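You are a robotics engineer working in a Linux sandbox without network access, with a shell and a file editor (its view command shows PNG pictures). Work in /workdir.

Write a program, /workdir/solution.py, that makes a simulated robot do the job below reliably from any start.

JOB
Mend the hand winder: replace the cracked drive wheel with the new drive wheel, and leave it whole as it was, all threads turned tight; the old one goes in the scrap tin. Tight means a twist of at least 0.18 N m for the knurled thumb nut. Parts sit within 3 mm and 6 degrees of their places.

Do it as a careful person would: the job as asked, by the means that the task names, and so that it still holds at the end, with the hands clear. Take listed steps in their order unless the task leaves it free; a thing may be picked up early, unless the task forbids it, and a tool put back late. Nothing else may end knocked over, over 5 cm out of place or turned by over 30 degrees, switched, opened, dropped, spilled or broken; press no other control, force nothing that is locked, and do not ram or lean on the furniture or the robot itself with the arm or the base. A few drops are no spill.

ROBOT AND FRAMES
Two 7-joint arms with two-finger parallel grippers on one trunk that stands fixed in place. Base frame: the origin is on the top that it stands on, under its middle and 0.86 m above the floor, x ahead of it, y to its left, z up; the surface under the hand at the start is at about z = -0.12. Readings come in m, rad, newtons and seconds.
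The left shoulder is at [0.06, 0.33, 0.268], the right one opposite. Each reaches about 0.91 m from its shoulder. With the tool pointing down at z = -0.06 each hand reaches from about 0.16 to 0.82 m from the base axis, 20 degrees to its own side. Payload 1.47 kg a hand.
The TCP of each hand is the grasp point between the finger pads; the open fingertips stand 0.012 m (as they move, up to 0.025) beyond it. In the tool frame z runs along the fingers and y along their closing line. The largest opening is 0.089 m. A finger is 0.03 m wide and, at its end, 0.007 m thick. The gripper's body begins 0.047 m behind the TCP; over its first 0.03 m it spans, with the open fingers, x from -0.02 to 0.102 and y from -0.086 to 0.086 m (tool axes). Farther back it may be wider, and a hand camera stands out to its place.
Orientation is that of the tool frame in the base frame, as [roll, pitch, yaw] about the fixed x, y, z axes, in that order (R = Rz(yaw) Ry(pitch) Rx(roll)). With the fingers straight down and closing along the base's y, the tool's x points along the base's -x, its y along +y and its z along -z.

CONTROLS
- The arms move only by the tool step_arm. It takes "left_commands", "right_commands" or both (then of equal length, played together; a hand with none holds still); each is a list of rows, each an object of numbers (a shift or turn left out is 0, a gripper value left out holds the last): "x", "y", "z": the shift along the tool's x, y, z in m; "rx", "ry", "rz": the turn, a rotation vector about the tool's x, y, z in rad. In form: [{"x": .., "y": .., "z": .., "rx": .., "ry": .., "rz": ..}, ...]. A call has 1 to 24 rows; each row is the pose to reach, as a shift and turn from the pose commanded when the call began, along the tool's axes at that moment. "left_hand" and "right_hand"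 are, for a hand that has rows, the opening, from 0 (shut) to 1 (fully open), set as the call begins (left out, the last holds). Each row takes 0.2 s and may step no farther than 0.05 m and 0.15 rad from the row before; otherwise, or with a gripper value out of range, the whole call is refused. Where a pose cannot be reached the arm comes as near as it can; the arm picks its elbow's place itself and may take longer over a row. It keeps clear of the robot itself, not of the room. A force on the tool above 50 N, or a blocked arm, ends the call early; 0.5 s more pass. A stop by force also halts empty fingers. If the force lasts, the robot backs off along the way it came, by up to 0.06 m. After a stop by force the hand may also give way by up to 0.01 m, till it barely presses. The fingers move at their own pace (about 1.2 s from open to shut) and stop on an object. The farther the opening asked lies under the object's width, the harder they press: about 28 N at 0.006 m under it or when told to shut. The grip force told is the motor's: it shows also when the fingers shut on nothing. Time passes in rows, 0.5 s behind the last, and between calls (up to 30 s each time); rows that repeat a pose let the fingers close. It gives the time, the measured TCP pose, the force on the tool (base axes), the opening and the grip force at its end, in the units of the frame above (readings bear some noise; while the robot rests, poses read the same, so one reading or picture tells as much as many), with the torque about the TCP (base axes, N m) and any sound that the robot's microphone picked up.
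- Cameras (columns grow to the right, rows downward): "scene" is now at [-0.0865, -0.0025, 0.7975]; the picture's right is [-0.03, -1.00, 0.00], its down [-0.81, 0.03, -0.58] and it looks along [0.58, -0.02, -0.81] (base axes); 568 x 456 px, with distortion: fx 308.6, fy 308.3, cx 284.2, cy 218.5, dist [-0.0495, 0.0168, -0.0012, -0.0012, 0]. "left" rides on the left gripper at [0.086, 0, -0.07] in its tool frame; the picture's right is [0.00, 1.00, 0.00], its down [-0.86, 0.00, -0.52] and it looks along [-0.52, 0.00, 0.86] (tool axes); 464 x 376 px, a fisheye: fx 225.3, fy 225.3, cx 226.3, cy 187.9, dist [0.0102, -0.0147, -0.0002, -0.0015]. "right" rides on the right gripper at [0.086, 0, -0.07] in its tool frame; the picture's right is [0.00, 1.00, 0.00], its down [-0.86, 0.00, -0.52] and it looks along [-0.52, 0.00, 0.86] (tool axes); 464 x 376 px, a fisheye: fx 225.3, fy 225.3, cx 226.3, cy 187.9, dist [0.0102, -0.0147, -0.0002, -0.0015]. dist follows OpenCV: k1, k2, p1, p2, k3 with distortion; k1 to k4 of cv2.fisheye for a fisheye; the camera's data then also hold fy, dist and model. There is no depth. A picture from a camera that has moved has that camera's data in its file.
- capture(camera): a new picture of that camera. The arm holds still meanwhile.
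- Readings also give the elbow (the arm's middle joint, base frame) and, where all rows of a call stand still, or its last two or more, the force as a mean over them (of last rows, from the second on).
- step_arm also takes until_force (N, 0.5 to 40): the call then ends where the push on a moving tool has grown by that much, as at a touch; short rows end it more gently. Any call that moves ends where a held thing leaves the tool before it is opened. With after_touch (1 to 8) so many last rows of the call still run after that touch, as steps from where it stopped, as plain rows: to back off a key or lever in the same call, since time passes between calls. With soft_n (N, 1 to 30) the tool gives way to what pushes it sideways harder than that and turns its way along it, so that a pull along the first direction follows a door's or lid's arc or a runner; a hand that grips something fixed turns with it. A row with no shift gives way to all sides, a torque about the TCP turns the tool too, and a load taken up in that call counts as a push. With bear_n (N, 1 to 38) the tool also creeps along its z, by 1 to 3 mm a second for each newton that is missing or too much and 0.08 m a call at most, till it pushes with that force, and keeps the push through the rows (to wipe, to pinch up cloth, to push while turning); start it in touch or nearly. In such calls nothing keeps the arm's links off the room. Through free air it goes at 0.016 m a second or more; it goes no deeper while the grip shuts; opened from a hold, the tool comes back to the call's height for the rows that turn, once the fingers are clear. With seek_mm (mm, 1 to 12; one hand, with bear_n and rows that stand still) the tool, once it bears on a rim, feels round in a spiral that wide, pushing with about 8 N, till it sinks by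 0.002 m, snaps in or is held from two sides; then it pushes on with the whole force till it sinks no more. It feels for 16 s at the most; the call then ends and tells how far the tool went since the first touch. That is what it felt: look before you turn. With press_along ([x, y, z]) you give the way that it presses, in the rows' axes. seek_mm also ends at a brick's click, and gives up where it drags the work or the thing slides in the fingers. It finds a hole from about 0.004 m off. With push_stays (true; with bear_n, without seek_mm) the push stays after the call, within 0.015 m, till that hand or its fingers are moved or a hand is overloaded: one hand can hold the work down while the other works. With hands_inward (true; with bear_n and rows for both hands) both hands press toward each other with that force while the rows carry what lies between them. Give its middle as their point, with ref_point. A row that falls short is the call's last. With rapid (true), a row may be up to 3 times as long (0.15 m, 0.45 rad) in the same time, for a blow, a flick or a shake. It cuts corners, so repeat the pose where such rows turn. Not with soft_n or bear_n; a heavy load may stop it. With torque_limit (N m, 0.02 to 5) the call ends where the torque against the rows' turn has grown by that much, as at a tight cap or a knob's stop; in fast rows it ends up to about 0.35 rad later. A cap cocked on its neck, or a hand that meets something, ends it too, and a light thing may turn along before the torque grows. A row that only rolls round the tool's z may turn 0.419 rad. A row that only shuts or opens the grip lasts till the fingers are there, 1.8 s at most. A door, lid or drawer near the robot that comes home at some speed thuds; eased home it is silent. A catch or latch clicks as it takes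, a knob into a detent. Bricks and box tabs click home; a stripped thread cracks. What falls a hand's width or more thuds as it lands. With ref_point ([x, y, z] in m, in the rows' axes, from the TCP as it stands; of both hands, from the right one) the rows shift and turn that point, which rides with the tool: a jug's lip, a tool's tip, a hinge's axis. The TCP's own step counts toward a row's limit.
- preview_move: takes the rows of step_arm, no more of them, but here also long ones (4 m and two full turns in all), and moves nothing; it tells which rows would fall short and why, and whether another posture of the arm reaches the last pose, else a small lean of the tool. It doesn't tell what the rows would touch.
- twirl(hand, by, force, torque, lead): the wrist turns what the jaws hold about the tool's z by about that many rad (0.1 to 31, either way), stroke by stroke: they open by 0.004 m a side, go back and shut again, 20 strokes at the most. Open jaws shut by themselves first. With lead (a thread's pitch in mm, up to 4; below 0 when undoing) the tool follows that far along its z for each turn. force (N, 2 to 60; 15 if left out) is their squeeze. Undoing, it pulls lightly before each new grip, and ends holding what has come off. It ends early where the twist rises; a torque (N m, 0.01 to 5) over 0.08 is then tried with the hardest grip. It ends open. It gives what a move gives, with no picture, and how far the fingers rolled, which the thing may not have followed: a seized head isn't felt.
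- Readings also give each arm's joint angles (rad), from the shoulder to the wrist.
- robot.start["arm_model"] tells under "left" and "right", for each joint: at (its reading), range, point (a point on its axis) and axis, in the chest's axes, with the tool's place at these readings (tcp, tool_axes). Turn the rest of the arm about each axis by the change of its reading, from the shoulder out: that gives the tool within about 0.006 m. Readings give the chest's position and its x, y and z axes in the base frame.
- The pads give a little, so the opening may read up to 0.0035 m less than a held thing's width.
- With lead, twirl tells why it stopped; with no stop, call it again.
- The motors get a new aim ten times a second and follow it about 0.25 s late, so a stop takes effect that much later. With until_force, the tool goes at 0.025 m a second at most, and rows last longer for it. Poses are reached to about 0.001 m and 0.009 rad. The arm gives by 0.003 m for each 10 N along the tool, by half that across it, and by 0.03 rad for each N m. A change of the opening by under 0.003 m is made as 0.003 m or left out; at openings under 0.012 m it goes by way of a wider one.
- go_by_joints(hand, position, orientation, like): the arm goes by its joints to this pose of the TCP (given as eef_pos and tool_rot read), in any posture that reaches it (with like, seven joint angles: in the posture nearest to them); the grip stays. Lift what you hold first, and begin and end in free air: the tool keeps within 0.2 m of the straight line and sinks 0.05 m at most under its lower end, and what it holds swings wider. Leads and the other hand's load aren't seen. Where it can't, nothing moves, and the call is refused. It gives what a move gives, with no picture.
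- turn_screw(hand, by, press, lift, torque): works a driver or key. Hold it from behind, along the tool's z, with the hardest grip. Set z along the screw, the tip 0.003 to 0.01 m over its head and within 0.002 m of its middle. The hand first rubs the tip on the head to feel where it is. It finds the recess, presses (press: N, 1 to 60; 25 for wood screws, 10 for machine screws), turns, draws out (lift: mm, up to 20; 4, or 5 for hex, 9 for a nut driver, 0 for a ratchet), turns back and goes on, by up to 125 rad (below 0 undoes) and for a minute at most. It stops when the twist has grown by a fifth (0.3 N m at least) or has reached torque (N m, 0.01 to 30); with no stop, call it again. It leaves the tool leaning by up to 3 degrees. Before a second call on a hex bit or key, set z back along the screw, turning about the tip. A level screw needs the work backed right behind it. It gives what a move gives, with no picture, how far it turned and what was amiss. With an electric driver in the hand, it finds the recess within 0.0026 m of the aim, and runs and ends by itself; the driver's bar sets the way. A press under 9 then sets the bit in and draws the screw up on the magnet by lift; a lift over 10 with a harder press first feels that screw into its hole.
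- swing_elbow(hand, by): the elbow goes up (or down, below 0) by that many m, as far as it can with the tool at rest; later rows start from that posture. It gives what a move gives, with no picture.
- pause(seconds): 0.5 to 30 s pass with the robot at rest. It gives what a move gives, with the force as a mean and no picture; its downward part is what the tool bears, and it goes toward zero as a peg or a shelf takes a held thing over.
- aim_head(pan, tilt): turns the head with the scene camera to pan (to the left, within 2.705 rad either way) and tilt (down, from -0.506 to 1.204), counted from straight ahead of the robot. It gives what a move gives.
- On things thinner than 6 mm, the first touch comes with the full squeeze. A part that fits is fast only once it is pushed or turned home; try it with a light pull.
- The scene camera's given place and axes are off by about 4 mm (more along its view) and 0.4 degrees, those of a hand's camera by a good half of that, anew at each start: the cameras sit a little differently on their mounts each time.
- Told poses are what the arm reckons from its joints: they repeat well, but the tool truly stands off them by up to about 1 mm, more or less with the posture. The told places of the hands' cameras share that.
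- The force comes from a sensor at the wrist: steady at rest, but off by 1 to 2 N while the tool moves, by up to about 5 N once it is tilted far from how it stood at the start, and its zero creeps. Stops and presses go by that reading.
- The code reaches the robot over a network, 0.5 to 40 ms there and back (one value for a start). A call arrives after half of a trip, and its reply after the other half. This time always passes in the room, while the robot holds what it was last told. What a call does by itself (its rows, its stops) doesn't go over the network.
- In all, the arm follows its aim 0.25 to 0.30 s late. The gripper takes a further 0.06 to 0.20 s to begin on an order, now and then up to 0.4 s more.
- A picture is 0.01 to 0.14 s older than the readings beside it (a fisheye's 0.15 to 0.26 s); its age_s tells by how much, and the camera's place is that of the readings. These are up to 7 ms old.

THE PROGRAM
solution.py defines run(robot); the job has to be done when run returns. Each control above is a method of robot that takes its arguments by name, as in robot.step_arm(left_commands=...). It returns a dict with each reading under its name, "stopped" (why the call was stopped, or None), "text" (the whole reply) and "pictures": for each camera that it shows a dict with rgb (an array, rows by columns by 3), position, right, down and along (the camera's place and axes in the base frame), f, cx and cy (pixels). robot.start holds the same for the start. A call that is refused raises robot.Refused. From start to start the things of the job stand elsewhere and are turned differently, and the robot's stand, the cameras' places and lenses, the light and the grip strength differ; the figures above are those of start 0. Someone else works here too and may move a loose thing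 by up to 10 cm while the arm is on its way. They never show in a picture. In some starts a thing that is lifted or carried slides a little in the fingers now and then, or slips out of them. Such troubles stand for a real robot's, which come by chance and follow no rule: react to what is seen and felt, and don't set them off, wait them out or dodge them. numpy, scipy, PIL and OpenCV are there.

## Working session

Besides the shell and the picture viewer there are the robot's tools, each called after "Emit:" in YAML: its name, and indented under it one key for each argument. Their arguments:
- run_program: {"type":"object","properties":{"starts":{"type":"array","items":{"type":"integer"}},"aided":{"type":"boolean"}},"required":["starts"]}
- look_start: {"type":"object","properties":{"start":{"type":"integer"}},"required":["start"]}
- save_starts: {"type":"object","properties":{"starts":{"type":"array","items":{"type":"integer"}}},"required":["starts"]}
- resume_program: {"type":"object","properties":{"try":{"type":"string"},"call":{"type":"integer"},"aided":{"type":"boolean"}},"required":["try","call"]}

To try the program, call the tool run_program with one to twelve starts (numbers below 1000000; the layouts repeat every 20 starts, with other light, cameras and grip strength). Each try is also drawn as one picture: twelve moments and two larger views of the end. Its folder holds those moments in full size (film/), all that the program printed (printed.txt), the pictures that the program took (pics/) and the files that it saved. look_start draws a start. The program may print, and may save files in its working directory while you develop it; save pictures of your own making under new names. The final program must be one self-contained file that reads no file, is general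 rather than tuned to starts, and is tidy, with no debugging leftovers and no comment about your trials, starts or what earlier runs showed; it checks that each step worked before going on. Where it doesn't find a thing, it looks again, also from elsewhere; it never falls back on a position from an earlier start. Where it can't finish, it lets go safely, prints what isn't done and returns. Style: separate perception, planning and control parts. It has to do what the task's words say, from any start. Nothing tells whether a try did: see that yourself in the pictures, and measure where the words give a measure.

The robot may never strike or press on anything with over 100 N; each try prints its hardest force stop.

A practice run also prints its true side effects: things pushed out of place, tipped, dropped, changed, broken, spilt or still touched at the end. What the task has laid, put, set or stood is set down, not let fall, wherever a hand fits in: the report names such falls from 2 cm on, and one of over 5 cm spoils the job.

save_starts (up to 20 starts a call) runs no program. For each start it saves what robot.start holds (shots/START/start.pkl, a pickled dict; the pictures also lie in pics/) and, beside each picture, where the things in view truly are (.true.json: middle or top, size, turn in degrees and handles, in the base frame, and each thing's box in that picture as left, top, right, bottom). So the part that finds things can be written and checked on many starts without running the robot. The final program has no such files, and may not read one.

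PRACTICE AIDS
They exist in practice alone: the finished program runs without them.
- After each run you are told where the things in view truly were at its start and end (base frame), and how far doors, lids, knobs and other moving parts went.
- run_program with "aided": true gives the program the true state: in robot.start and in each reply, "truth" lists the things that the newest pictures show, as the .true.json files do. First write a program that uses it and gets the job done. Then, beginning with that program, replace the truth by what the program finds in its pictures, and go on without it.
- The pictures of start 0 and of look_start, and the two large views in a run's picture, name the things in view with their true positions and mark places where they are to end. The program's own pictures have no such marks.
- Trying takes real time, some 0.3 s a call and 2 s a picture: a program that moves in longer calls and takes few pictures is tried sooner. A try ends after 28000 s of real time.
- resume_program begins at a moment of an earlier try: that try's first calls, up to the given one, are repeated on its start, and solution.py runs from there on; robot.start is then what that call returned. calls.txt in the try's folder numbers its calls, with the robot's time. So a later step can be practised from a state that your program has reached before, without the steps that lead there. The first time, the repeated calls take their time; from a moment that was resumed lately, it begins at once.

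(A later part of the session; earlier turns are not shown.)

Emit:
run_program:
  starts: [0,6]
  aided: true

```text
start 0: the program ran to its end; ended at 474 s after 160 calls; force stops 0; side effects: none; picture: runs/015_start0/film.png
truly, at the start (base frame, m): large flywheel middle [0.568, -0.129, -0.07], turned 90.0 degrees; drive wheel middle [0.687, 0.078, -0.086], turned -123.0 degrees; bridge plate middle [0.568, -0.1, -0.068], turned 90.0 degrees; winding core middle [0.568, -0.072, -0.031], turned 90.0 degrees; knurled thumb nut middle [0.568, -0.19, -0.056], turned 90.0 degrees; knurled thumb nut middle [0.568, -0.01, -0.056], turned 90.0 degrees; hand crank middle [0.568, -0.129, -0.043], turned 90.0 degrees; scrap tin top [0.493, 0.15, -0.108], turned 90.0 degrees; scrap tin middle [0.493, 0.15, -0.098], turned 90.0 degrees; hand winder leaflet middle [0.308, -0.1, 0.013], turned 90.0 degrees; winder base middle [0.568, -0.1, -0.083], turned 90.0 degrees; mending board middle [0.578, -0.1, -0.116], turned 90.0 degrees; blue napkin middle [0.486, -0.525, -0.1], its own corners [[0.562, -0.591, -0.116], [0.571, -0.444, -0.114], [0.407, -0.441, -0.116], [0.404, -0.609, -0.098]], 41% lying open; napkin tray middle [0.573, -0.525, -0.1], turned 90.0 degrees; red napkin middle [0.663, -0.522, -0.098], its own corners [[0.742, -0.609, -0.116], [0.723, -0.441, -0.099], [0.577, -0.445, -0.114], [0.582, -0.602, -0.116]], 40% lying open
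truly, at the end (base frame, m): large flywheel middle [0.568, -0.129, -0.07], turned 90.0 degrees; drive wheel middle [0.687, 0.078, -0.086], turned -123.0 degrees; bridge plate middle [0.568, -0.1, -0.068], turned 90.0 degrees; winding core middle [0.678, -0.183, -0.081], turned 90.0 degrees; knurled thumb nut middle [0.568, -0.19, -0.056], turned 90.0 degrees; knurled thumb nut middle [0.568, -0.01, -0.056], turned 66.0 degrees; hand crank middle [0.568, -0.129, -0.043], turned 90.0 degrees; cracked drive wheel middle [0.568, -0.071, -0.068], turned 90.0 degrees; scrap tin top [0.493, 0.15, -0.108], turned 90.0 degrees; winder base middle [0.568, -0.1, -0.083], turned 90.0 degrees; mending board middle [0.578, -0.1, -0.116], turned 90.0 degrees; scrap tin middle [0.493, 0.15, -0.098], turned 90.0 degrees; hand winder leaflet middle [0.308, -0.1, 0.013], turned 90.0 degrees
.065 | strokes: 2 | stopped: the twist at the wrist rose to the torque asked for STOPPED the twist at the wrist rose to the torque asked for ['left_mean force', 'right_mean force', 'fingers rolled', 'strokes'] gap 0.0384 z -0.0387 roll 0.653 nut 69.0 z-0.056 base 90.0 [0.568, -0.1] hand 69
steps 0.1 -0.18 -0.05 -0.03 (85.0/85) -0.03 -0.05 -0.02 (103.0/103) 0.00 -0.01 0.00 (120.0/120) 0.00 -0.01 0.00 (137.0/138) nut 137.0 z-0.056 base 90.0 [0.568, -0.1] hand 138
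[145] twirl {'by': 6, 'torque': 0.3, 'lead': 1, 'force': 30} 17s fingers rolled: 2.845 | strokes: 3 | stopped: the twist at the wrist rose to the torque asked for STOPPED the twist at the wrist rose to the torque asked for ['left_mean force', 'right_mean force', 'fingers rolled', 'strokes'] gap 0.0384 z -0.0389 roll -0.077 nut 60.0 z-0.056 base 90.0 [0.568, -0.1] hand 23
[147] twirl {'by': 1, 'torque': 0.3, 'lead': 1, 'force': 30} 13s fingers rolled: 0.017 | strokes: 2 | stopped: the twist at the wrist rose to the torque asked for STOPPED the twist at the wrist rose to the torque asked for ['left_mean force', 'right_mean force', 'fingers rolled', 'strokes'] gap 0.0384 z -0.0388 roll -0.168 nut 60.0 z-0.056 base 90.0 [0.568, -0.1] hand 17
[149] twirl {'by': -31, 'lead': -1, 'force': 30} 75s fingers rolled: -16.074 | strokes: 7 STOPPED None ['left_mean force', 'right_mean force', 'fingers rolled', 'strokes'] gap 0.0384 z -0.0365 roll 2.796 nut -106.0 z-0.054 base 90.0 [0.568, -0.1] hand -142
[151] twirl {'by': -15, 'lead': -1, 'force': 30} 75s fingers rolled: -14.992 | strokes: 6 STOPPED None ['left_mean force', 'right_mean force', 'fingers rolled', 'strokes'] gap 0.0384 z -0.0336 roll 2.138 nut 34.0 z-0.051 base 90.0 [0.568, -0.1] hand 177
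nut 34.0 z-0.051 base 90.0 [0.568, -0.1] hand 177
True -0.0397 nut 34.0 z-0.051 base 90.0 [0.568, -0.1] hand 177
[157] twirl {'by': 31, 'lead': 1, 'force': 30, 'torque': 0.25} 68s fingers rolled: 21.118 | strokes: 7 STOPPED None ['left_mean force', 'right_mean force', 'fingers rolled', 'strokes'] gap 0.038 z -0.0388 roll -2.588 nut -95.0 z-0.055 base 90.0 [0.568, -0.1] hand -134
[159] twirl {'by': 15, 'lead': 1, 'force': 30, 'torque': 0.25} 50s fingers rolled: 9.268 | strokes: 5 | stopped: the twist at the wrist rose to the torque asked for STOPPED the twist at the wrist rose to the torque asked for ['left_mean force', 'right_mean force', 'fingers rolled', 'strokes'] gap 0.0384 z -0.0389 roll -2.365 nut 66.0 z-0.056 base 90.0 [0.568, -0.1] hand -119
[160 474s] end

start 6: the program ran to its end; ended at 446 s after 160 calls; force stops 0; side effects: none; picture: runs/015_start6/film.png
truly, at the start (base frame, m): large flywheel middle [0.332, 0.129, 0.05], turned -90.0 degrees; drive wheel middle [0.214, -0.068, 0.034], turned -103.0 degrees; bridge plate middle [0.332, 0.1, 0.052], turned -90.0 degrees; winding core middle [0.332, 0.072, 0.089], turned -90.0 degrees; knurled thumb nut middle [0.332, 0.19, 0.064], turned -90.0 degrees; knurled thumb nut middle [0.332, 0.01, 0.064], turned -90.0 degrees; hand crank middle [0.332, 0.129, 0.077], turned -90.0 degrees; scrap tin top [0.407, -0.15, 0.012], turned -90.0 degrees; hand winder leaflet middle [0.595, 0.074, 0.133], turned -89.0 degrees; scrap tin middle [0.407, -0.15, 0.022], turned -90.0 degrees; winder base middle [0.332, 0.1, 0.037], turned -90.0 degrees; mending board middle [0.322, 0.1, 0.004], turned -90.0 degrees; blue napkin middle [0.414, 0.525, 0.02], its own corners [[0.337, 0.591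, 0.004], [0.329, 0.444, 0.006], [0.492, 0.441, 0.004], [0.495, 0.609, 0.022]], 41% lying open; napkin tray middle [0.327, 0.525, 0.02], turned -90.0 degrees; red napkin middle [0.237, 0.522, 0.022], its own corners [[0.157, 0.609, 0.004], [0.177, 0.441, 0.021], [0.323, 0.445, 0.006], [0.317, 0.602, 0.004]], 40% lying open
truly, at the end (base frame, m): large flywheel middle [0.332, 0.129, 0.05], turned -90.0 degrees; drive wheel middle [0.214, -0.068, 0.034], turned -103.0 degrees; bridge plate middle [0.332, 0.1, 0.052], turned -90.0 degrees; winding core middle [0.283, -0.119, 0.039], turned -90.0 degrees; knurled thumb nut middle [0.332, 0.19, 0.064], turned -90.0 degrees; knurled thumb nut middle [0.332, 0.01, 0.064], turned -115.0 degrees; hand crank middle [0.332, 0.129, 0.077], turned -90.0 degrees; cracked drive wheel middle [0.332, 0.072, 0.052], turned -90.0 degrees; scrap tin top [0.407, -0.15, 0.012], turned -90.0 degrees; winder base middle [0.332, 0.1, 0.037], turned -90.0 degrees; mending board middle [0.322, 0.1, 0.004], turned -90.0 degrees; scrap tin middle [0.407, -0.15, 0.022], turned -90.0 degrees; hand winder leaflet middle [0.595, 0.074, 0.133], turned -89.0 degrees
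lled: 1.134 | strokes: 2 | stopped: the twist at the wrist rose to the torque asked for STOPPED the twist at the wrist rose to the torque asked for ['left_mean force', 'right_mean force', 'fingers rolled', 'strokes'] gap 0.0384 z 0.0819 roll -1.007 nut -111.0 z0.064 base -90.0 [0.332, 0.1] hand -110
steps 0.1 -0.11 -0.11 -0.07 (-94.0/-93) -0.01 -0.03 -0.02 (-76.0/-75) -0.02 0.01 0.01 (-59.0/-58) -0.02 -0.01 -0.02 (-42.0/-41) nut -42.0 z0.064 base -90.0 [0.332, 0.1] hand -41
[145] twirl {'by': 6, 'torque': 0.3, 'lead': 1, 'force': 30} 19s fingers rolled: 3.176 | strokes: 3 | stopped: the twist at the wrist rose to the torque asked for STOPPED the twist at the wrist rose to the torque asked for ['left_mean force', 'right_mean force', 'fingers rolled', 'strokes'] gap 0.0379 z 0.0817 roll -2.426 nut -120.0 z0.064 base -90.0 [0.332, 0.1] hand 166
[147] twirl {'by': 1, 'torque': 0.3, 'lead': 1, 'force': 30} 12s fingers rolled: 0.017 | strokes: 2 | stopped: the twist at the wrist rose to the torque asked for STOPPED the twist at the wrist rose to the torque asked for ['left_mean force', 'right_mean force', 'fingers rolled', 'strokes'] gap 0.0379 z 0.0816 roll -2.435 nut -120.0 z0.064 base -90.0 [0.332, 0.1] hand 166
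[149] twirl {'by': -31, 'lead': -1, 'force': 30} 62s fingers rolled: -14.678 | strokes: 6 STOPPED None ['left_mean force', 'right_mean force', 'fingers rolled', 'strokes'] gap 0.0379 z 0.0837 roll 2.735 nut -2.0 z0.066 base -90.0 [0.332, 0.1] hand 106
[151] twirl {'by': -15, 'lead': -1, 'force': 30} 62s fingers rolled: -12.566 | strokes: 5 STOPPED None ['left_mean force', 'right_mean force', 'fingers rolled', 'strokes'] gap 0.0379 z 0.0861 roll 2.742 nut -1.0 z0.068 base -90.0 [0.332, 0.1] hand 106
nut -1.0 z0.068 base -90.0 [0.332, 0.1] hand 106
True 0.081 nut -1.0 z0.068 base -90.0 [0.332, 0.1] hand 106
[157] twirl {'by': 31, 'lead': 1, 'force': 30, 'torque': 0.25} 69s fingers rolled: 21.118 | strokes: 7 STOPPED None ['left_mean force', 'right_mean force', 'fingers rolled', 'strokes'] gap 0.0379 z 0.0818 roll -2.637 nut -131.0 z0.065 base -90.0 [0.332, 0.1] hand 156
[159] twirl {'by': 15, 'lead': 1, 'force': 30, 'torque': 0.25} 47s fingers rolled: 5.952 | strokes: 5 | stopped: the twist at the wrist rose to the torque asked for STOPPED the twist at the wrist rose to the torque asked for ['left_mean force', 'right_mean force', 'fingers rolled', 'strokes'] gap 0.0377 z 0.0822 roll 1.805 nut -115.0 z0.064 base -90.0 [0.332, 0.1] hand 52
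[160 446s] end
```

```bash
cd /workdir; for s in 0 6; do grep -v "^\[.*end" runs/015_start$s/printed.txt | head -6 | sed "s/STOPPED.*'strokes'\]//" | cut -c1-700; done; ls runs | tail -4; wc -l src/*.py
```

```text
64 nut 90.0 z-0.056 base 90.0 [0.568, -0.1] hand 90 27.8
steps 0.1 -0.03 0.01 0.00 (107.0/107) 0.01 0.00 0.00 (124.0/124) nut 124.0 z-0.056 base 90.0 [0.568, -0.1] hand 124
steps -0.1 0.03 0.01 0.01 (107.0/107) 0.03 0.04 0.05 (90.0/90) 0.10 0.11 0.20 (73.0/73) 0.30 0.27 0.26 (65.0/56) 0.25 0.12 0.15 (64.0/39) 0.14 0.21 0.27 (64.0/22) 0.37 0.25 0.23 (60.0/4) nut 60.0 z-0.056 base 90.0 [0.568, -0.1] hand 4
steps 0.1 -0.17 -0.16 -0.06 (61.0/21) -0.33 -0.27 -0.15 (73.0/38) -0.13 -0.06 -0.03 (90.0/56) -0.03 -0.02 -0.01 (108.0/73) -0.02 -0.02 -0.02 (125.0/90) nut 125.0 z-0.056 base 90.0 [0.568, -0.1] hand 90
[125] twirl {'by': 6, 'torque': 0.25, 'lead': 1} 17s fingers rolled: 1.065 | strokes: 2 | stopped: the twist at the wrist rose to the torque asked for  gap 0.0384 z -0.0387 roll 0.653 nut 69.0 z-0.056 base 90.0 [0.568, -0.1] hand 69
steps 0.1 -0.18 -0.05 -0.03 (85.0/85) -0.03 -0.05 -0.02 (103.0/103) 0.00 -0.01 0.00 (120.0/120) 0.00 -0.01 0.00 (137.0/138) nut 137.0 z-0.056 base 90.0 [0.568, -0.1] hand 138
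64 nut -90.0 z0.064 base -90.0 [0.332, 0.1] hand -90 28.0
steps 0.1 -0.02 0.02 0.02 (-73.0/-73) 0.03 0.00 -0.02 (-56.0/-56) nut -56.0 z0.064 base -90.0 [0.332, 0.1] hand -56
steps -0.1 0.01 0.01 0.02 (-73.0/-73) 0.02 0.05 0.08 (-90.0/-90) 0.06 0.12 0.21 (-107.0/-107) 0.25 0.28 0.24 (-114.0/-124) 0.21 0.16 0.17 (-115.0/-141) 0.09 0.23 0.32 (-116.0/-158) 0.36 0.29 0.21 (-119.0/-176) nut -119.0 z0.064 base -90.0 [0.332, 0.1] hand -176
steps 0.1 -0.18 -0.05 -0.16 (-119.0/-159) -0.33 -0.20 -0.13 (-107.0/-142) -0.04 -0.06 -0.04 (-90.0/-125) -0.02 -0.01 -0.01 (-72.0/-107) -0.01 -0.01 -0.03 (-55.0/-90) nut -55.0 z0.064 base -90.0 [0.332, 0.1] hand -90
[125] twirl {'by': 6, 'torque': 0.25, 'lead': 1} 17s fingers rolled: 1.134 | strokes: 2 | stopped: the twist at the wrist rose to the torque asked for  gap 0.0384 z 0.0819 roll -1.007 nut -111.0 z0.064 base -90.0 [0.332, 0.1] hand -110
steps 0.1 -0.11 -0.11 -0.07 (-94.0/-93) -0.01 -0.03 -0.02 (-76.0/-75) -0.02 0.01 0.01 (-59.0/-58) -0.02 -0.01 -0.02 (-42.0/-41) nut -42.0 z0.064 base -90.0 [0.332, 0.1] hand -41
014_start14
014_start6
015_start0
015_start6
   79 src/a_head.py
  177 src/b_shapes.py
  110 src/c_cam.py
  116 src/d_fit.py
  126 src/dc.py
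   74 src/e_find.py
  208 src/f_bench.py
  189 src/g_plan.py
  103 src/h_arm.py
  352 src/i_job.py
   80 src/y_debug.py
 1614 total
```

```bash
cd /workdir && ls && wc -l src/* && cat src/a_head.py src/b_shapes.py src/c_cam.py
```

```text
ba.py
build.sh
dev.py
exp1.py
exp2.py
exp3.py
exp4.py
exp5.py
exp6.py
exp7.py
exp8.py
exp9.py
explib.py
geo0.py
lm.py
mock.py
mont.py
pics
runs
sh2.py
shots
show.py
solution.py
src
start0
summ.py
summ.txt
t1.py
t10.py
t11.py
t12.py
t13.py
t2.py
t3.py
t4.py
t5.py
t6.py
t7.py
t8.py
t9.py
v
   79 src/a_head.py
  177 src/b_shapes.py
  110 src/c_cam.py
  116 src/d_fit.py
  126 src/dc.py
   74 src/e_find.py
  208 src/f_bench.py
  189 src/g_plan.py
  103 src/h_arm.py
  352 src/i_job.py
   80 src/y_debug.py
 1614 total
"""Mend the hand winder: swap its cracked drive wheel for the new one.

The winder comes apart in the reverse of its leaflet's order (core, crank, thumb nuts,
bridge plate, drive wheel) and goes together again in the leaflet's order.  The file has
five parts: shapes, perception, planning, control and the job itself.  Units are m, rad,
N and s; a pose is a 4 x 4 matrix in the base frame unless its name says otherwise.
"""
from dataclasses import dataclass, replace
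from functools import cached_property

import cv2
import numpy as np
from scipy import ndimage
from scipy.spatial.transform import Rotation

UP = np.array([0.0, 0.0, 1.0])


class Trouble(Exception):
    """A step did not work out."""


def wrap(angle):
    return (angle + np.pi) % (2 * np.pi) - np.pi


def unit(v):
    return v / np.maximum(np.linalg.norm(v, axis=-1, keepdims=True), 1e-12)


def turn(rotvec):
    return Rotation.from_rotvec(rotvec).as_matrix()


def rotvec(matrix):
    return Rotation.from_matrix(matrix).as_rotvec()


def frame(position=(0, 0, 0), axes=None):
    pose = np.eye(4)
    pose[:3, 3] = position
    if axes is not None:
        pose[:3, :3] = axes
    return pose


def upright(position, yaw=0.0):
    return frame(position, turn(UP * yaw))


def inverse(pose):
    return frame(-pose[:3, :3].T @ pose[:3, 3], pose[:3, :3].T)


def apply(pose, points):
    return np.asarray(points) @ pose[:3, :3].T + pose[:3, 3]


def shifted(pose, by):
    return frame(pose[:3, 3] + by, pose[:3, :3])


def nudged(pose, step, axes):
    """The pose shifted by step[:3] and turned in place by step[3:], in another pose's axes."""
    shift, spin = step.reshape(2, 3) @ axes[:3, :3].T
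    return frame(pose[:3, 3] + shift, turn(spin) @ pose[:3, :3])


def yaw_of(pose):
    return np.arctan2(pose[1, 0], pose[0, 0])


def lean_of(pose):
    return np.arccos(np.clip(pose[2, 2], -1, 1))


def apart(a, b):
    """Level distance between two poses."""
    return np.linalg.norm(a[:2, 3] - b[:2, 3])


# ======================================================================================
# Shapes
# ======================================================================================

@dataclass
class Solid:
    """An upright prism on a rounded rectangle; with no `half` sizes it is a cylinder."""
    colour: str
    radius: float
    bottom: float
    top: float
    fillets: tuple = (0.0, 0.001)   # radii of its lower and upper edge
    at: tuple = (0.0, 0.0)
    half: tuple = None
    holes: tuple = ()               # (x, radius) of round holes on the prism's middle line
    taper: float = 0.0              # how much smaller the radius is at the top

    def outline(self):
        """Points round the prism and its holes, each with the normal of its wall."""
        straight = np.array(self.half) - self.radius if self.half else np.zeros(2)
        count = int(np.clip(self.radius / 0.0012, 4, 18)) * 4
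        angles = (np.arange(count) + 0.5) * 2 * np.pi / count
        normals = [np.c_[np.cos(angles), np.sin(angles)]]
        points = [normals[0] * self.radius + np.sign(normals[0]) * straight]
        for k in (0, 1) if self.half else ():
            n = max(2, round(straight[1 - k] / 0.0015))
            for side in (-1, 1):
                wall, run = np.eye(2)[k] * side, np.eye(2)[1 - k] * straight[1 - k]
                points.append(wall * self.half[k] + np.outer(np.linspace(-1, 1, n), run))
                normals.append(np.tile(wall, (n, 1)))
        for x, radius in self.holes:
            points.append([x, 0] + normals[0] * radius)
            normals.append(-normals[0])
        return np.vstack(points) + self.at, np.vstack(normals)

    def contour(self, eye):
        """Where the prism's surface turns away from the eye: points and outward normals."""
        xy, wall = self.outline()
        facing = np.sum(wall * (eye[:2] - xy), axis=1) > 0
        wall = np.c_[wall, np.zeros(len(wall))]
        points, normals = [], []
        for z, way, fillet, inset in ((self.bottom, -1, self.fillets[0], 0),
                                      (self.top, 1, self.fillets[1], self.taper)):
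            on = facing != (way * (eye[2] - z) > 0)
            rim = np.c_[xy[on], np.full(on.sum(), z)] - inset * wall[on]
            between = wall[on] + way * UP
            out = unit(np.cross(np.cross(UP, wall[on]), rim - eye))
            out *= np.sign(np.sum(out * between, axis=1, keepdims=True))
            points.append(rim + fillet * (out - between))
            normals.append(out)
        to_eye = eye[:2] - self.at
        if not self.half and np.linalg.norm(to_eye) > 1.1 * self.radius:
            zs = np.arange(self.bottom + self.fillets[0], self.top - self.fillets[1], 0.0015)
            radii = np.interp(zs, [self.bottom, self.top], [self.radius, self.radius - self.taper])
            for side in (-1, 1):
                a = np.arctan2(*to_eye[::-1]) + side * np.arccos(self.radius / np.linalg.norm(to_eye))
                out = np.array([np.cos(a), np.sin(a), 0])
                points.append([*self.at, 0] + np.outer(radii, out) + np.outer(zs, UP))
                normals.append(np.tile(out, (len(zs), 1)))
        return np.vstack(points), np.vstack(normals)

    def hit(self, eye, rays):
        """How far along each ray from the eye the prism begins; infinite on a miss."""
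        eye = eye - [*self.at, 0]
        rays = np.where(np.abs(rays) < 1e-9, 1e-9, rays)

        def between(k, low, high):
            a, b = (low - eye[k]) / rays[:, k], (high - eye[k]) / rays[:, k]
            return np.minimum(a, b), np.maximum(a, b)

        spans = [between(2, self.bottom, self.top)]
        if self.half:
            spans += [between(k, -self.half[k], self.half[k]) for k in (0, 1)]
        else:
            level = np.sum(rays[:, :2] ** 2, axis=1)
            middle = -(rays[:, :2] @ eye[:2]) / level
            reach = middle ** 2 - (eye[:2] @ eye[:2] - self.radius ** 2) / level
            reach = np.sign(reach) * np.sqrt(np.abs(reach))
            spans.append((middle - reach, middle + reach))
        near, far = np.max([s[0] for s in spans], axis=0), np.min([s[1] for s in spans], axis=0)
        solid = (near < far) & (near > 0)
        for x, radius in self.holes:
            ends = [eye[:2] + rays[:, :2] * t[:, None] - [x, 0] for t in (near, far)]
            solid &= np.maximum(*(np.linalg.norm(e, axis=1) for e in ends)) > radius
        return np.where(solid, near, np.inf)

    def beside(self, points):
        """How far each point lies outside the prism's footprint."""
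        straight = np.array(self.half) - self.radius if self.half else 0
        outside = np.maximum(np.abs(points[..., :2] - self.at) - straight, 0)
        return np.maximum(np.linalg.norm(outside, axis=-1) - self.radius, 0)


AXLE, POST = 0.0288, 0.09     # from the winder's middle; its x points to the flywheel

BASE = [Solid("blue", 0.004, 0, 0.016, (0.005, 0.0038), half=(0.1075, 0.0499)),
        *[Solid("blue", 0.008, 0.016, 0.040, at=(x, 0)) for x in (-POST, POST)],
        *[Solid("grey", 0.003, 0.040, 0.057, at=(x, 0)) for x in (-POST, POST)],
        Solid("grey", 0.0108, 0.016, 0.018, (0, 0), (-AXLE, 0)),
        Solid("grey", 0.004, 0.018, 0.045, (0, 0.002), (-AXLE, 0)),
        Solid("grey", 0.0379, 0.030, 0.032, (0.001, 0.001), (AXLE, 0)),
        Solid("grey", 0.0078, 0.032, 0.065, (0, 0.003), (AXLE, 0))]
SHAFT = [Solid("brass", 0.012, 0.014, 0.0145, (0, 0)), Solid("brass", 0.0081, 0.0145, 0.052, (0, 0.004))]
OLD_WHEEL = [Solid("dark", 0.019, 0, 0.014, (0.002, 0.002)), *SHAFT]
NEW_WHEEL = [Solid("red", 0.019, 0, 0.014, (0.002, 0.002)), *SHAFT]
PLATE = [Solid("grey", 0.012, 0, 0.008, (0, 0), half=(0.105, 0.022),
               holes=((-POST, 0.0041), (-AXLE, 0.0091), (AXLE, 0.0091), (POST, 0.0041)))]
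NUT = [Solid("brass", 0.0132, 0.004, 0.016, (0.002, 0.002))]
CRANK = [Solid("dark", 0.0269, 0, 0.014, (0.002, 0.0032)), Solid("dark", 0.012, 0.014, 0.020),
         Solid("brown", 0.0057, 0.014, 0.038, (0, 0.0026), (0.0207, 0))]
CORE = [Solid("brass", 0.0219, 0, 0.0037, (0.0005, 0.0005)),
        Solid("brass", 0.0152, 0.0037, 0.062, (0, 0.0028), taper=0.0026)]
TIN = [Solid("grey", 0.012, 0.026, 0.028, (0, 0), half=(0.054, 0.054))]
TIN_FLOOR = 0.004
BOARD_HALF, BOARD_THICK = np.array([0.32, 0.16]), 0.008
BOARD = [Solid("grey", 0.002, -0.0001, 0, (0, 0), half=(0.3125, 0.1525))]    # inside its red border


@dataclass(eq=False)
class Part:
    """A part of the winder: how it is made and taken, and where it is now."""
    name: str
    solids: list
    seat: np.ndarray           # its pose in the winder's frame
    width: float               # between the fingers
    tips: float                # how far above its foot the fingertips take it
    rim: float                 # how far above its seat it meets what it goes on
    slim: bool = False         # it can be taken with a leaning hand
    keeps_turn: bool = True    # it has to go back turned as it was
    seated: bool = True
    pose: np.ndarray = None
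    in_hand: np.ndarray = None    # its pose in the tool's frame while it is held
    looks: np.ndarray = None      # the same as the hand's camera alone makes it out

    @cached_property
    def corners(self):
        """Points round the lower and upper edges of its solids."""
        return np.array([(x, y, z) for s in self.solids for x, y in s.outline()[0][::4]
                         for z in (s.bottom, s.top)])

    def on_seat(self):
        """Its solids in the winder's frame."""
        x, y, z = self.seat[:3, 3]
        return [replace(s, bottom=s.bottom + z, top=s.top + z, at=(s.at[0] + x, s.at[1] + y))
                for s in self.solids]


def winder_parts():
    drive = dict(seat=frame((-AXLE, 0, 0.018)), width=0.016, tips=0.025, rim=0.027, slim=True,
                 keeps_turn=False)
    nut = dict(solids=NUT, width=0.026, tips=0.003, rim=0.009, keeps_turn=False)
    return dict(
        core=Part("winding core", CORE, frame((-AXLE, 0, 0.050)), 0.029, 0.024, 0.020, slim=True),
        crank=Part("hand crank", CRANK, frame((AXLE, 0, 0.050)), 0.054, 0.002, 0.015),
        nut_a=Part("thumb nut by the crank", seat=frame((POST, 0, 0.048)), **nut),
        nut_b=Part("thumb nut by the core", seat=frame((-POST, 0, 0.048)), **nut),
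        plate=Part("bridge plate", PLATE, frame((0, 0, 0.040)), 0.044, 0.001, 0.030),
        old=Part("cracked drive wheel", OLD_WHEEL, **drive),
        new=Part("new drive wheel", NEW_WHEEL, seated=False, **drive))


def fingertip(gap):
    """How far the fingertips stand beyond the TCP at this opening."""
    return np.interp(gap, [0, 0.026, 0.044, 0.054, 0.07, 0.089],
                     [0.0243, 0.0248, 0.0234, 0.022, 0.0185, 0.012])


def finger_solids(gap):
    """Both fingers in the tool's frame: the thin ends, the thicker middles, the linkages."""
    tip = fingertip(gap)
    return [Solid("dark", 0.001, back, front, at=(0, side * (gap + thick - 0.002) / 2),
                  half=(0.016, thick / 2))
            for side in (-1, 1)
            for thick, back, front in ((0.010, tip - 0.02, tip + 0.001),
                                       (0.017, tip - 0.04, tip - 0.016), (0.05, -0.07, tip - 0.038))]


# ======================================================================================
# Perception
# ======================================================================================

def ramp(value, low, high):
    return np.clip((value - low) / (high - low), 0, 1)


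class View:
    """One picture, with its lens and the pose of the camera that took it."""

    def __init__(self, picture, tool=None, gap=None):
        self.rgb = picture["rgb"].astype(np.float32)
        self.focal = np.array([picture["f"], picture.get("fy", picture["f"])])
        self.middle = np.array([picture["cx"], picture["cy"]])
        self.dist = np.array(picture.get("dist", np.zeros(5)), float)
        self.fisheye = picture.get("model") == "fisheye"
        axes = np.column_stack([picture[k] for k in ("right", "down", "along")])
        self.told = frame(picture["position"], turn(rotvec(axes)))
        self.pose, self.tool, self.gap = self.told, tool, gap

    def remount(self, mount):
        """Correct a hand camera's pose by its mount's error: a shift and turn in tool axes."""
        self.pose = nudged(self.told, mount, self.tool)
        return self

    @property
    def eye(self):
        return self.pose[:3, 3]

    def project(self, points):
        local = (np.asarray(points) - self.eye) @ self.pose[:3, :3]
        if self.fisheye:
            off_axis = np.maximum(np.linalg.norm(local[..., :2], axis=-1), 1e-9)
            angle = np.arctan2(off_axis, local[..., 2])
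            bent = angle * np.polyval([*self.dist[3::-1], 1], angle ** 2)
            return local[..., :2] * (bent / off_axis)[..., None] * self.focal + self.middle
        x, y = (np.clip(local[..., k] / np.maximum(local[..., 2], 1e-6), -2, 2) for k in (0, 1))
        k1, k2, p1, p2, k3 = self.dist
        r2 = x * x + y * y
        scale = np.polyval([k3, k2, k1, 1], r2)
        return np.stack([x * scale + 2 * p1 * x * y + p2 * (r2 + 2 * x * x),
                         y * scale + 2 * p2 * x * y + p1 * (r2 + 2 * y * y)], -1) * self.focal + self.middle

    def rays(self, pixels):
        flat = (np.asarray(pixels, float).reshape(-1, 2) - self.middle) / self.focal
        if self.fisheye:
            bent = np.maximum(np.linalg.norm(flat, axis=1), 1e-9)
            angle = bent
            for _ in range(4):
                angle = bent / np.polyval([*self.dist[3::-1], 1], angle ** 2)
            local = np.c_[flat * (np.sin(angle) / bent)[:, None], np.cos(angle)]
        else:
            flat = cv2.undistortPoints(flat[:, None], np.eye(3), self.dist)[:, 0]
            local = unit(np.c_[flat, np.ones(len(flat))])
        return local @ self.pose[:3, :3].T

    def on_level(self, pixels, z):
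        rays = self.rays(pixels)
        return self.eye + rays * ((z - self.eye[2]) / np.minimum(rays[:, 2], -1e-3))[:, None]

    def shows(self, pixels):
        """Which pixels lie well inside the picture, and off the gripper's own body."""
        rows, columns = self.rgb.shape[:2]
        inside = np.all((pixels > 4) & (pixels < [columns - 5, rows - 5]), axis=-1)
        if self.fisheye:
            flat = (pixels - self.middle) / self.focal
            inside &= (np.linalg.norm(flat, axis=-1) < 0.98) & (flat[..., 1] < 0.53)
        return inside

    def fingers(self):
        """The hand's own fingers, as bodies that hide things from its camera."""
        return [] if self.tool is None else [Body(finger_solids(self.gap), self.tool)]

    def sample(self, image, pixels):
        """The image's values at pixel places given in an array of any shape."""
        places = np.moveaxis(pixels[..., ::-1], -1, 0)
        planes = np.moveaxis(np.atleast_3d(image), -1, 0)
        return np.stack([ndimage.map_coordinates(p, places, order=1, mode="nearest") for p in planes], -1)

    @cached_property
    def likeness(self):
        """For each of the parts' colours, how like it each pixel is (0 to 1)."""
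        red, green, blue = np.moveaxis(np.log(cv2.GaussianBlur(self.rgb, (0, 0), 0.7) + 8), -1, 0)
        warm, yellow = red - green, green - blue
        for within in (0.25, 0.15, 0.1):    # take the light's own cast from what is nearly grey
            plain = (np.hypot(warm, yellow) < within) & (green > 4.3) & (red < 5.53)
            if plain.sum() > 500:
                warm, yellow = warm - np.median(warm[plain]), yellow - np.median(yellow[plain])
        grey = ramp(np.hypot(warm, yellow), 0.38, 0.2)
        return {"blue": ramp(-warm - yellow, 0.15, 0.35) * ramp(yellow, -0.55, -0.35),
                "red": ramp(warm, 0.32, 0.55),
                "brass": ramp(yellow - warm, 0.08, 0.28) * ramp(yellow, 0.15, 0.35),
                "brown": ramp(warm, 0.12, 0.3),
                "dark": grey * ramp(green - np.percentile(green, 70), -0.25, -0.6),
                "grey": grey}

    @cached_property
    def edges(self):
        """For each of eight directions, how clear an edge across it lies near each pixel."""
        smooth = np.sqrt(cv2.GaussianBlur(self.rgb, (0, 0), 0.8))
        down, right = np.gradient(smooth, axis=(0, 1))
        maps = []
        for angle in np.arange(8) * np.pi / 8:
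            across = np.linalg.norm(np.cos(angle) * right + np.sin(angle) * down, axis=2)
            along = np.linalg.norm(np.cos(angle) * down - np.sin(angle) * right, axis=2)
            maps.append(cv2.GaussianBlur(ramp(across - along, 0.05, 0.5), (0, 0), 0.8))
        return np.array(maps)
```

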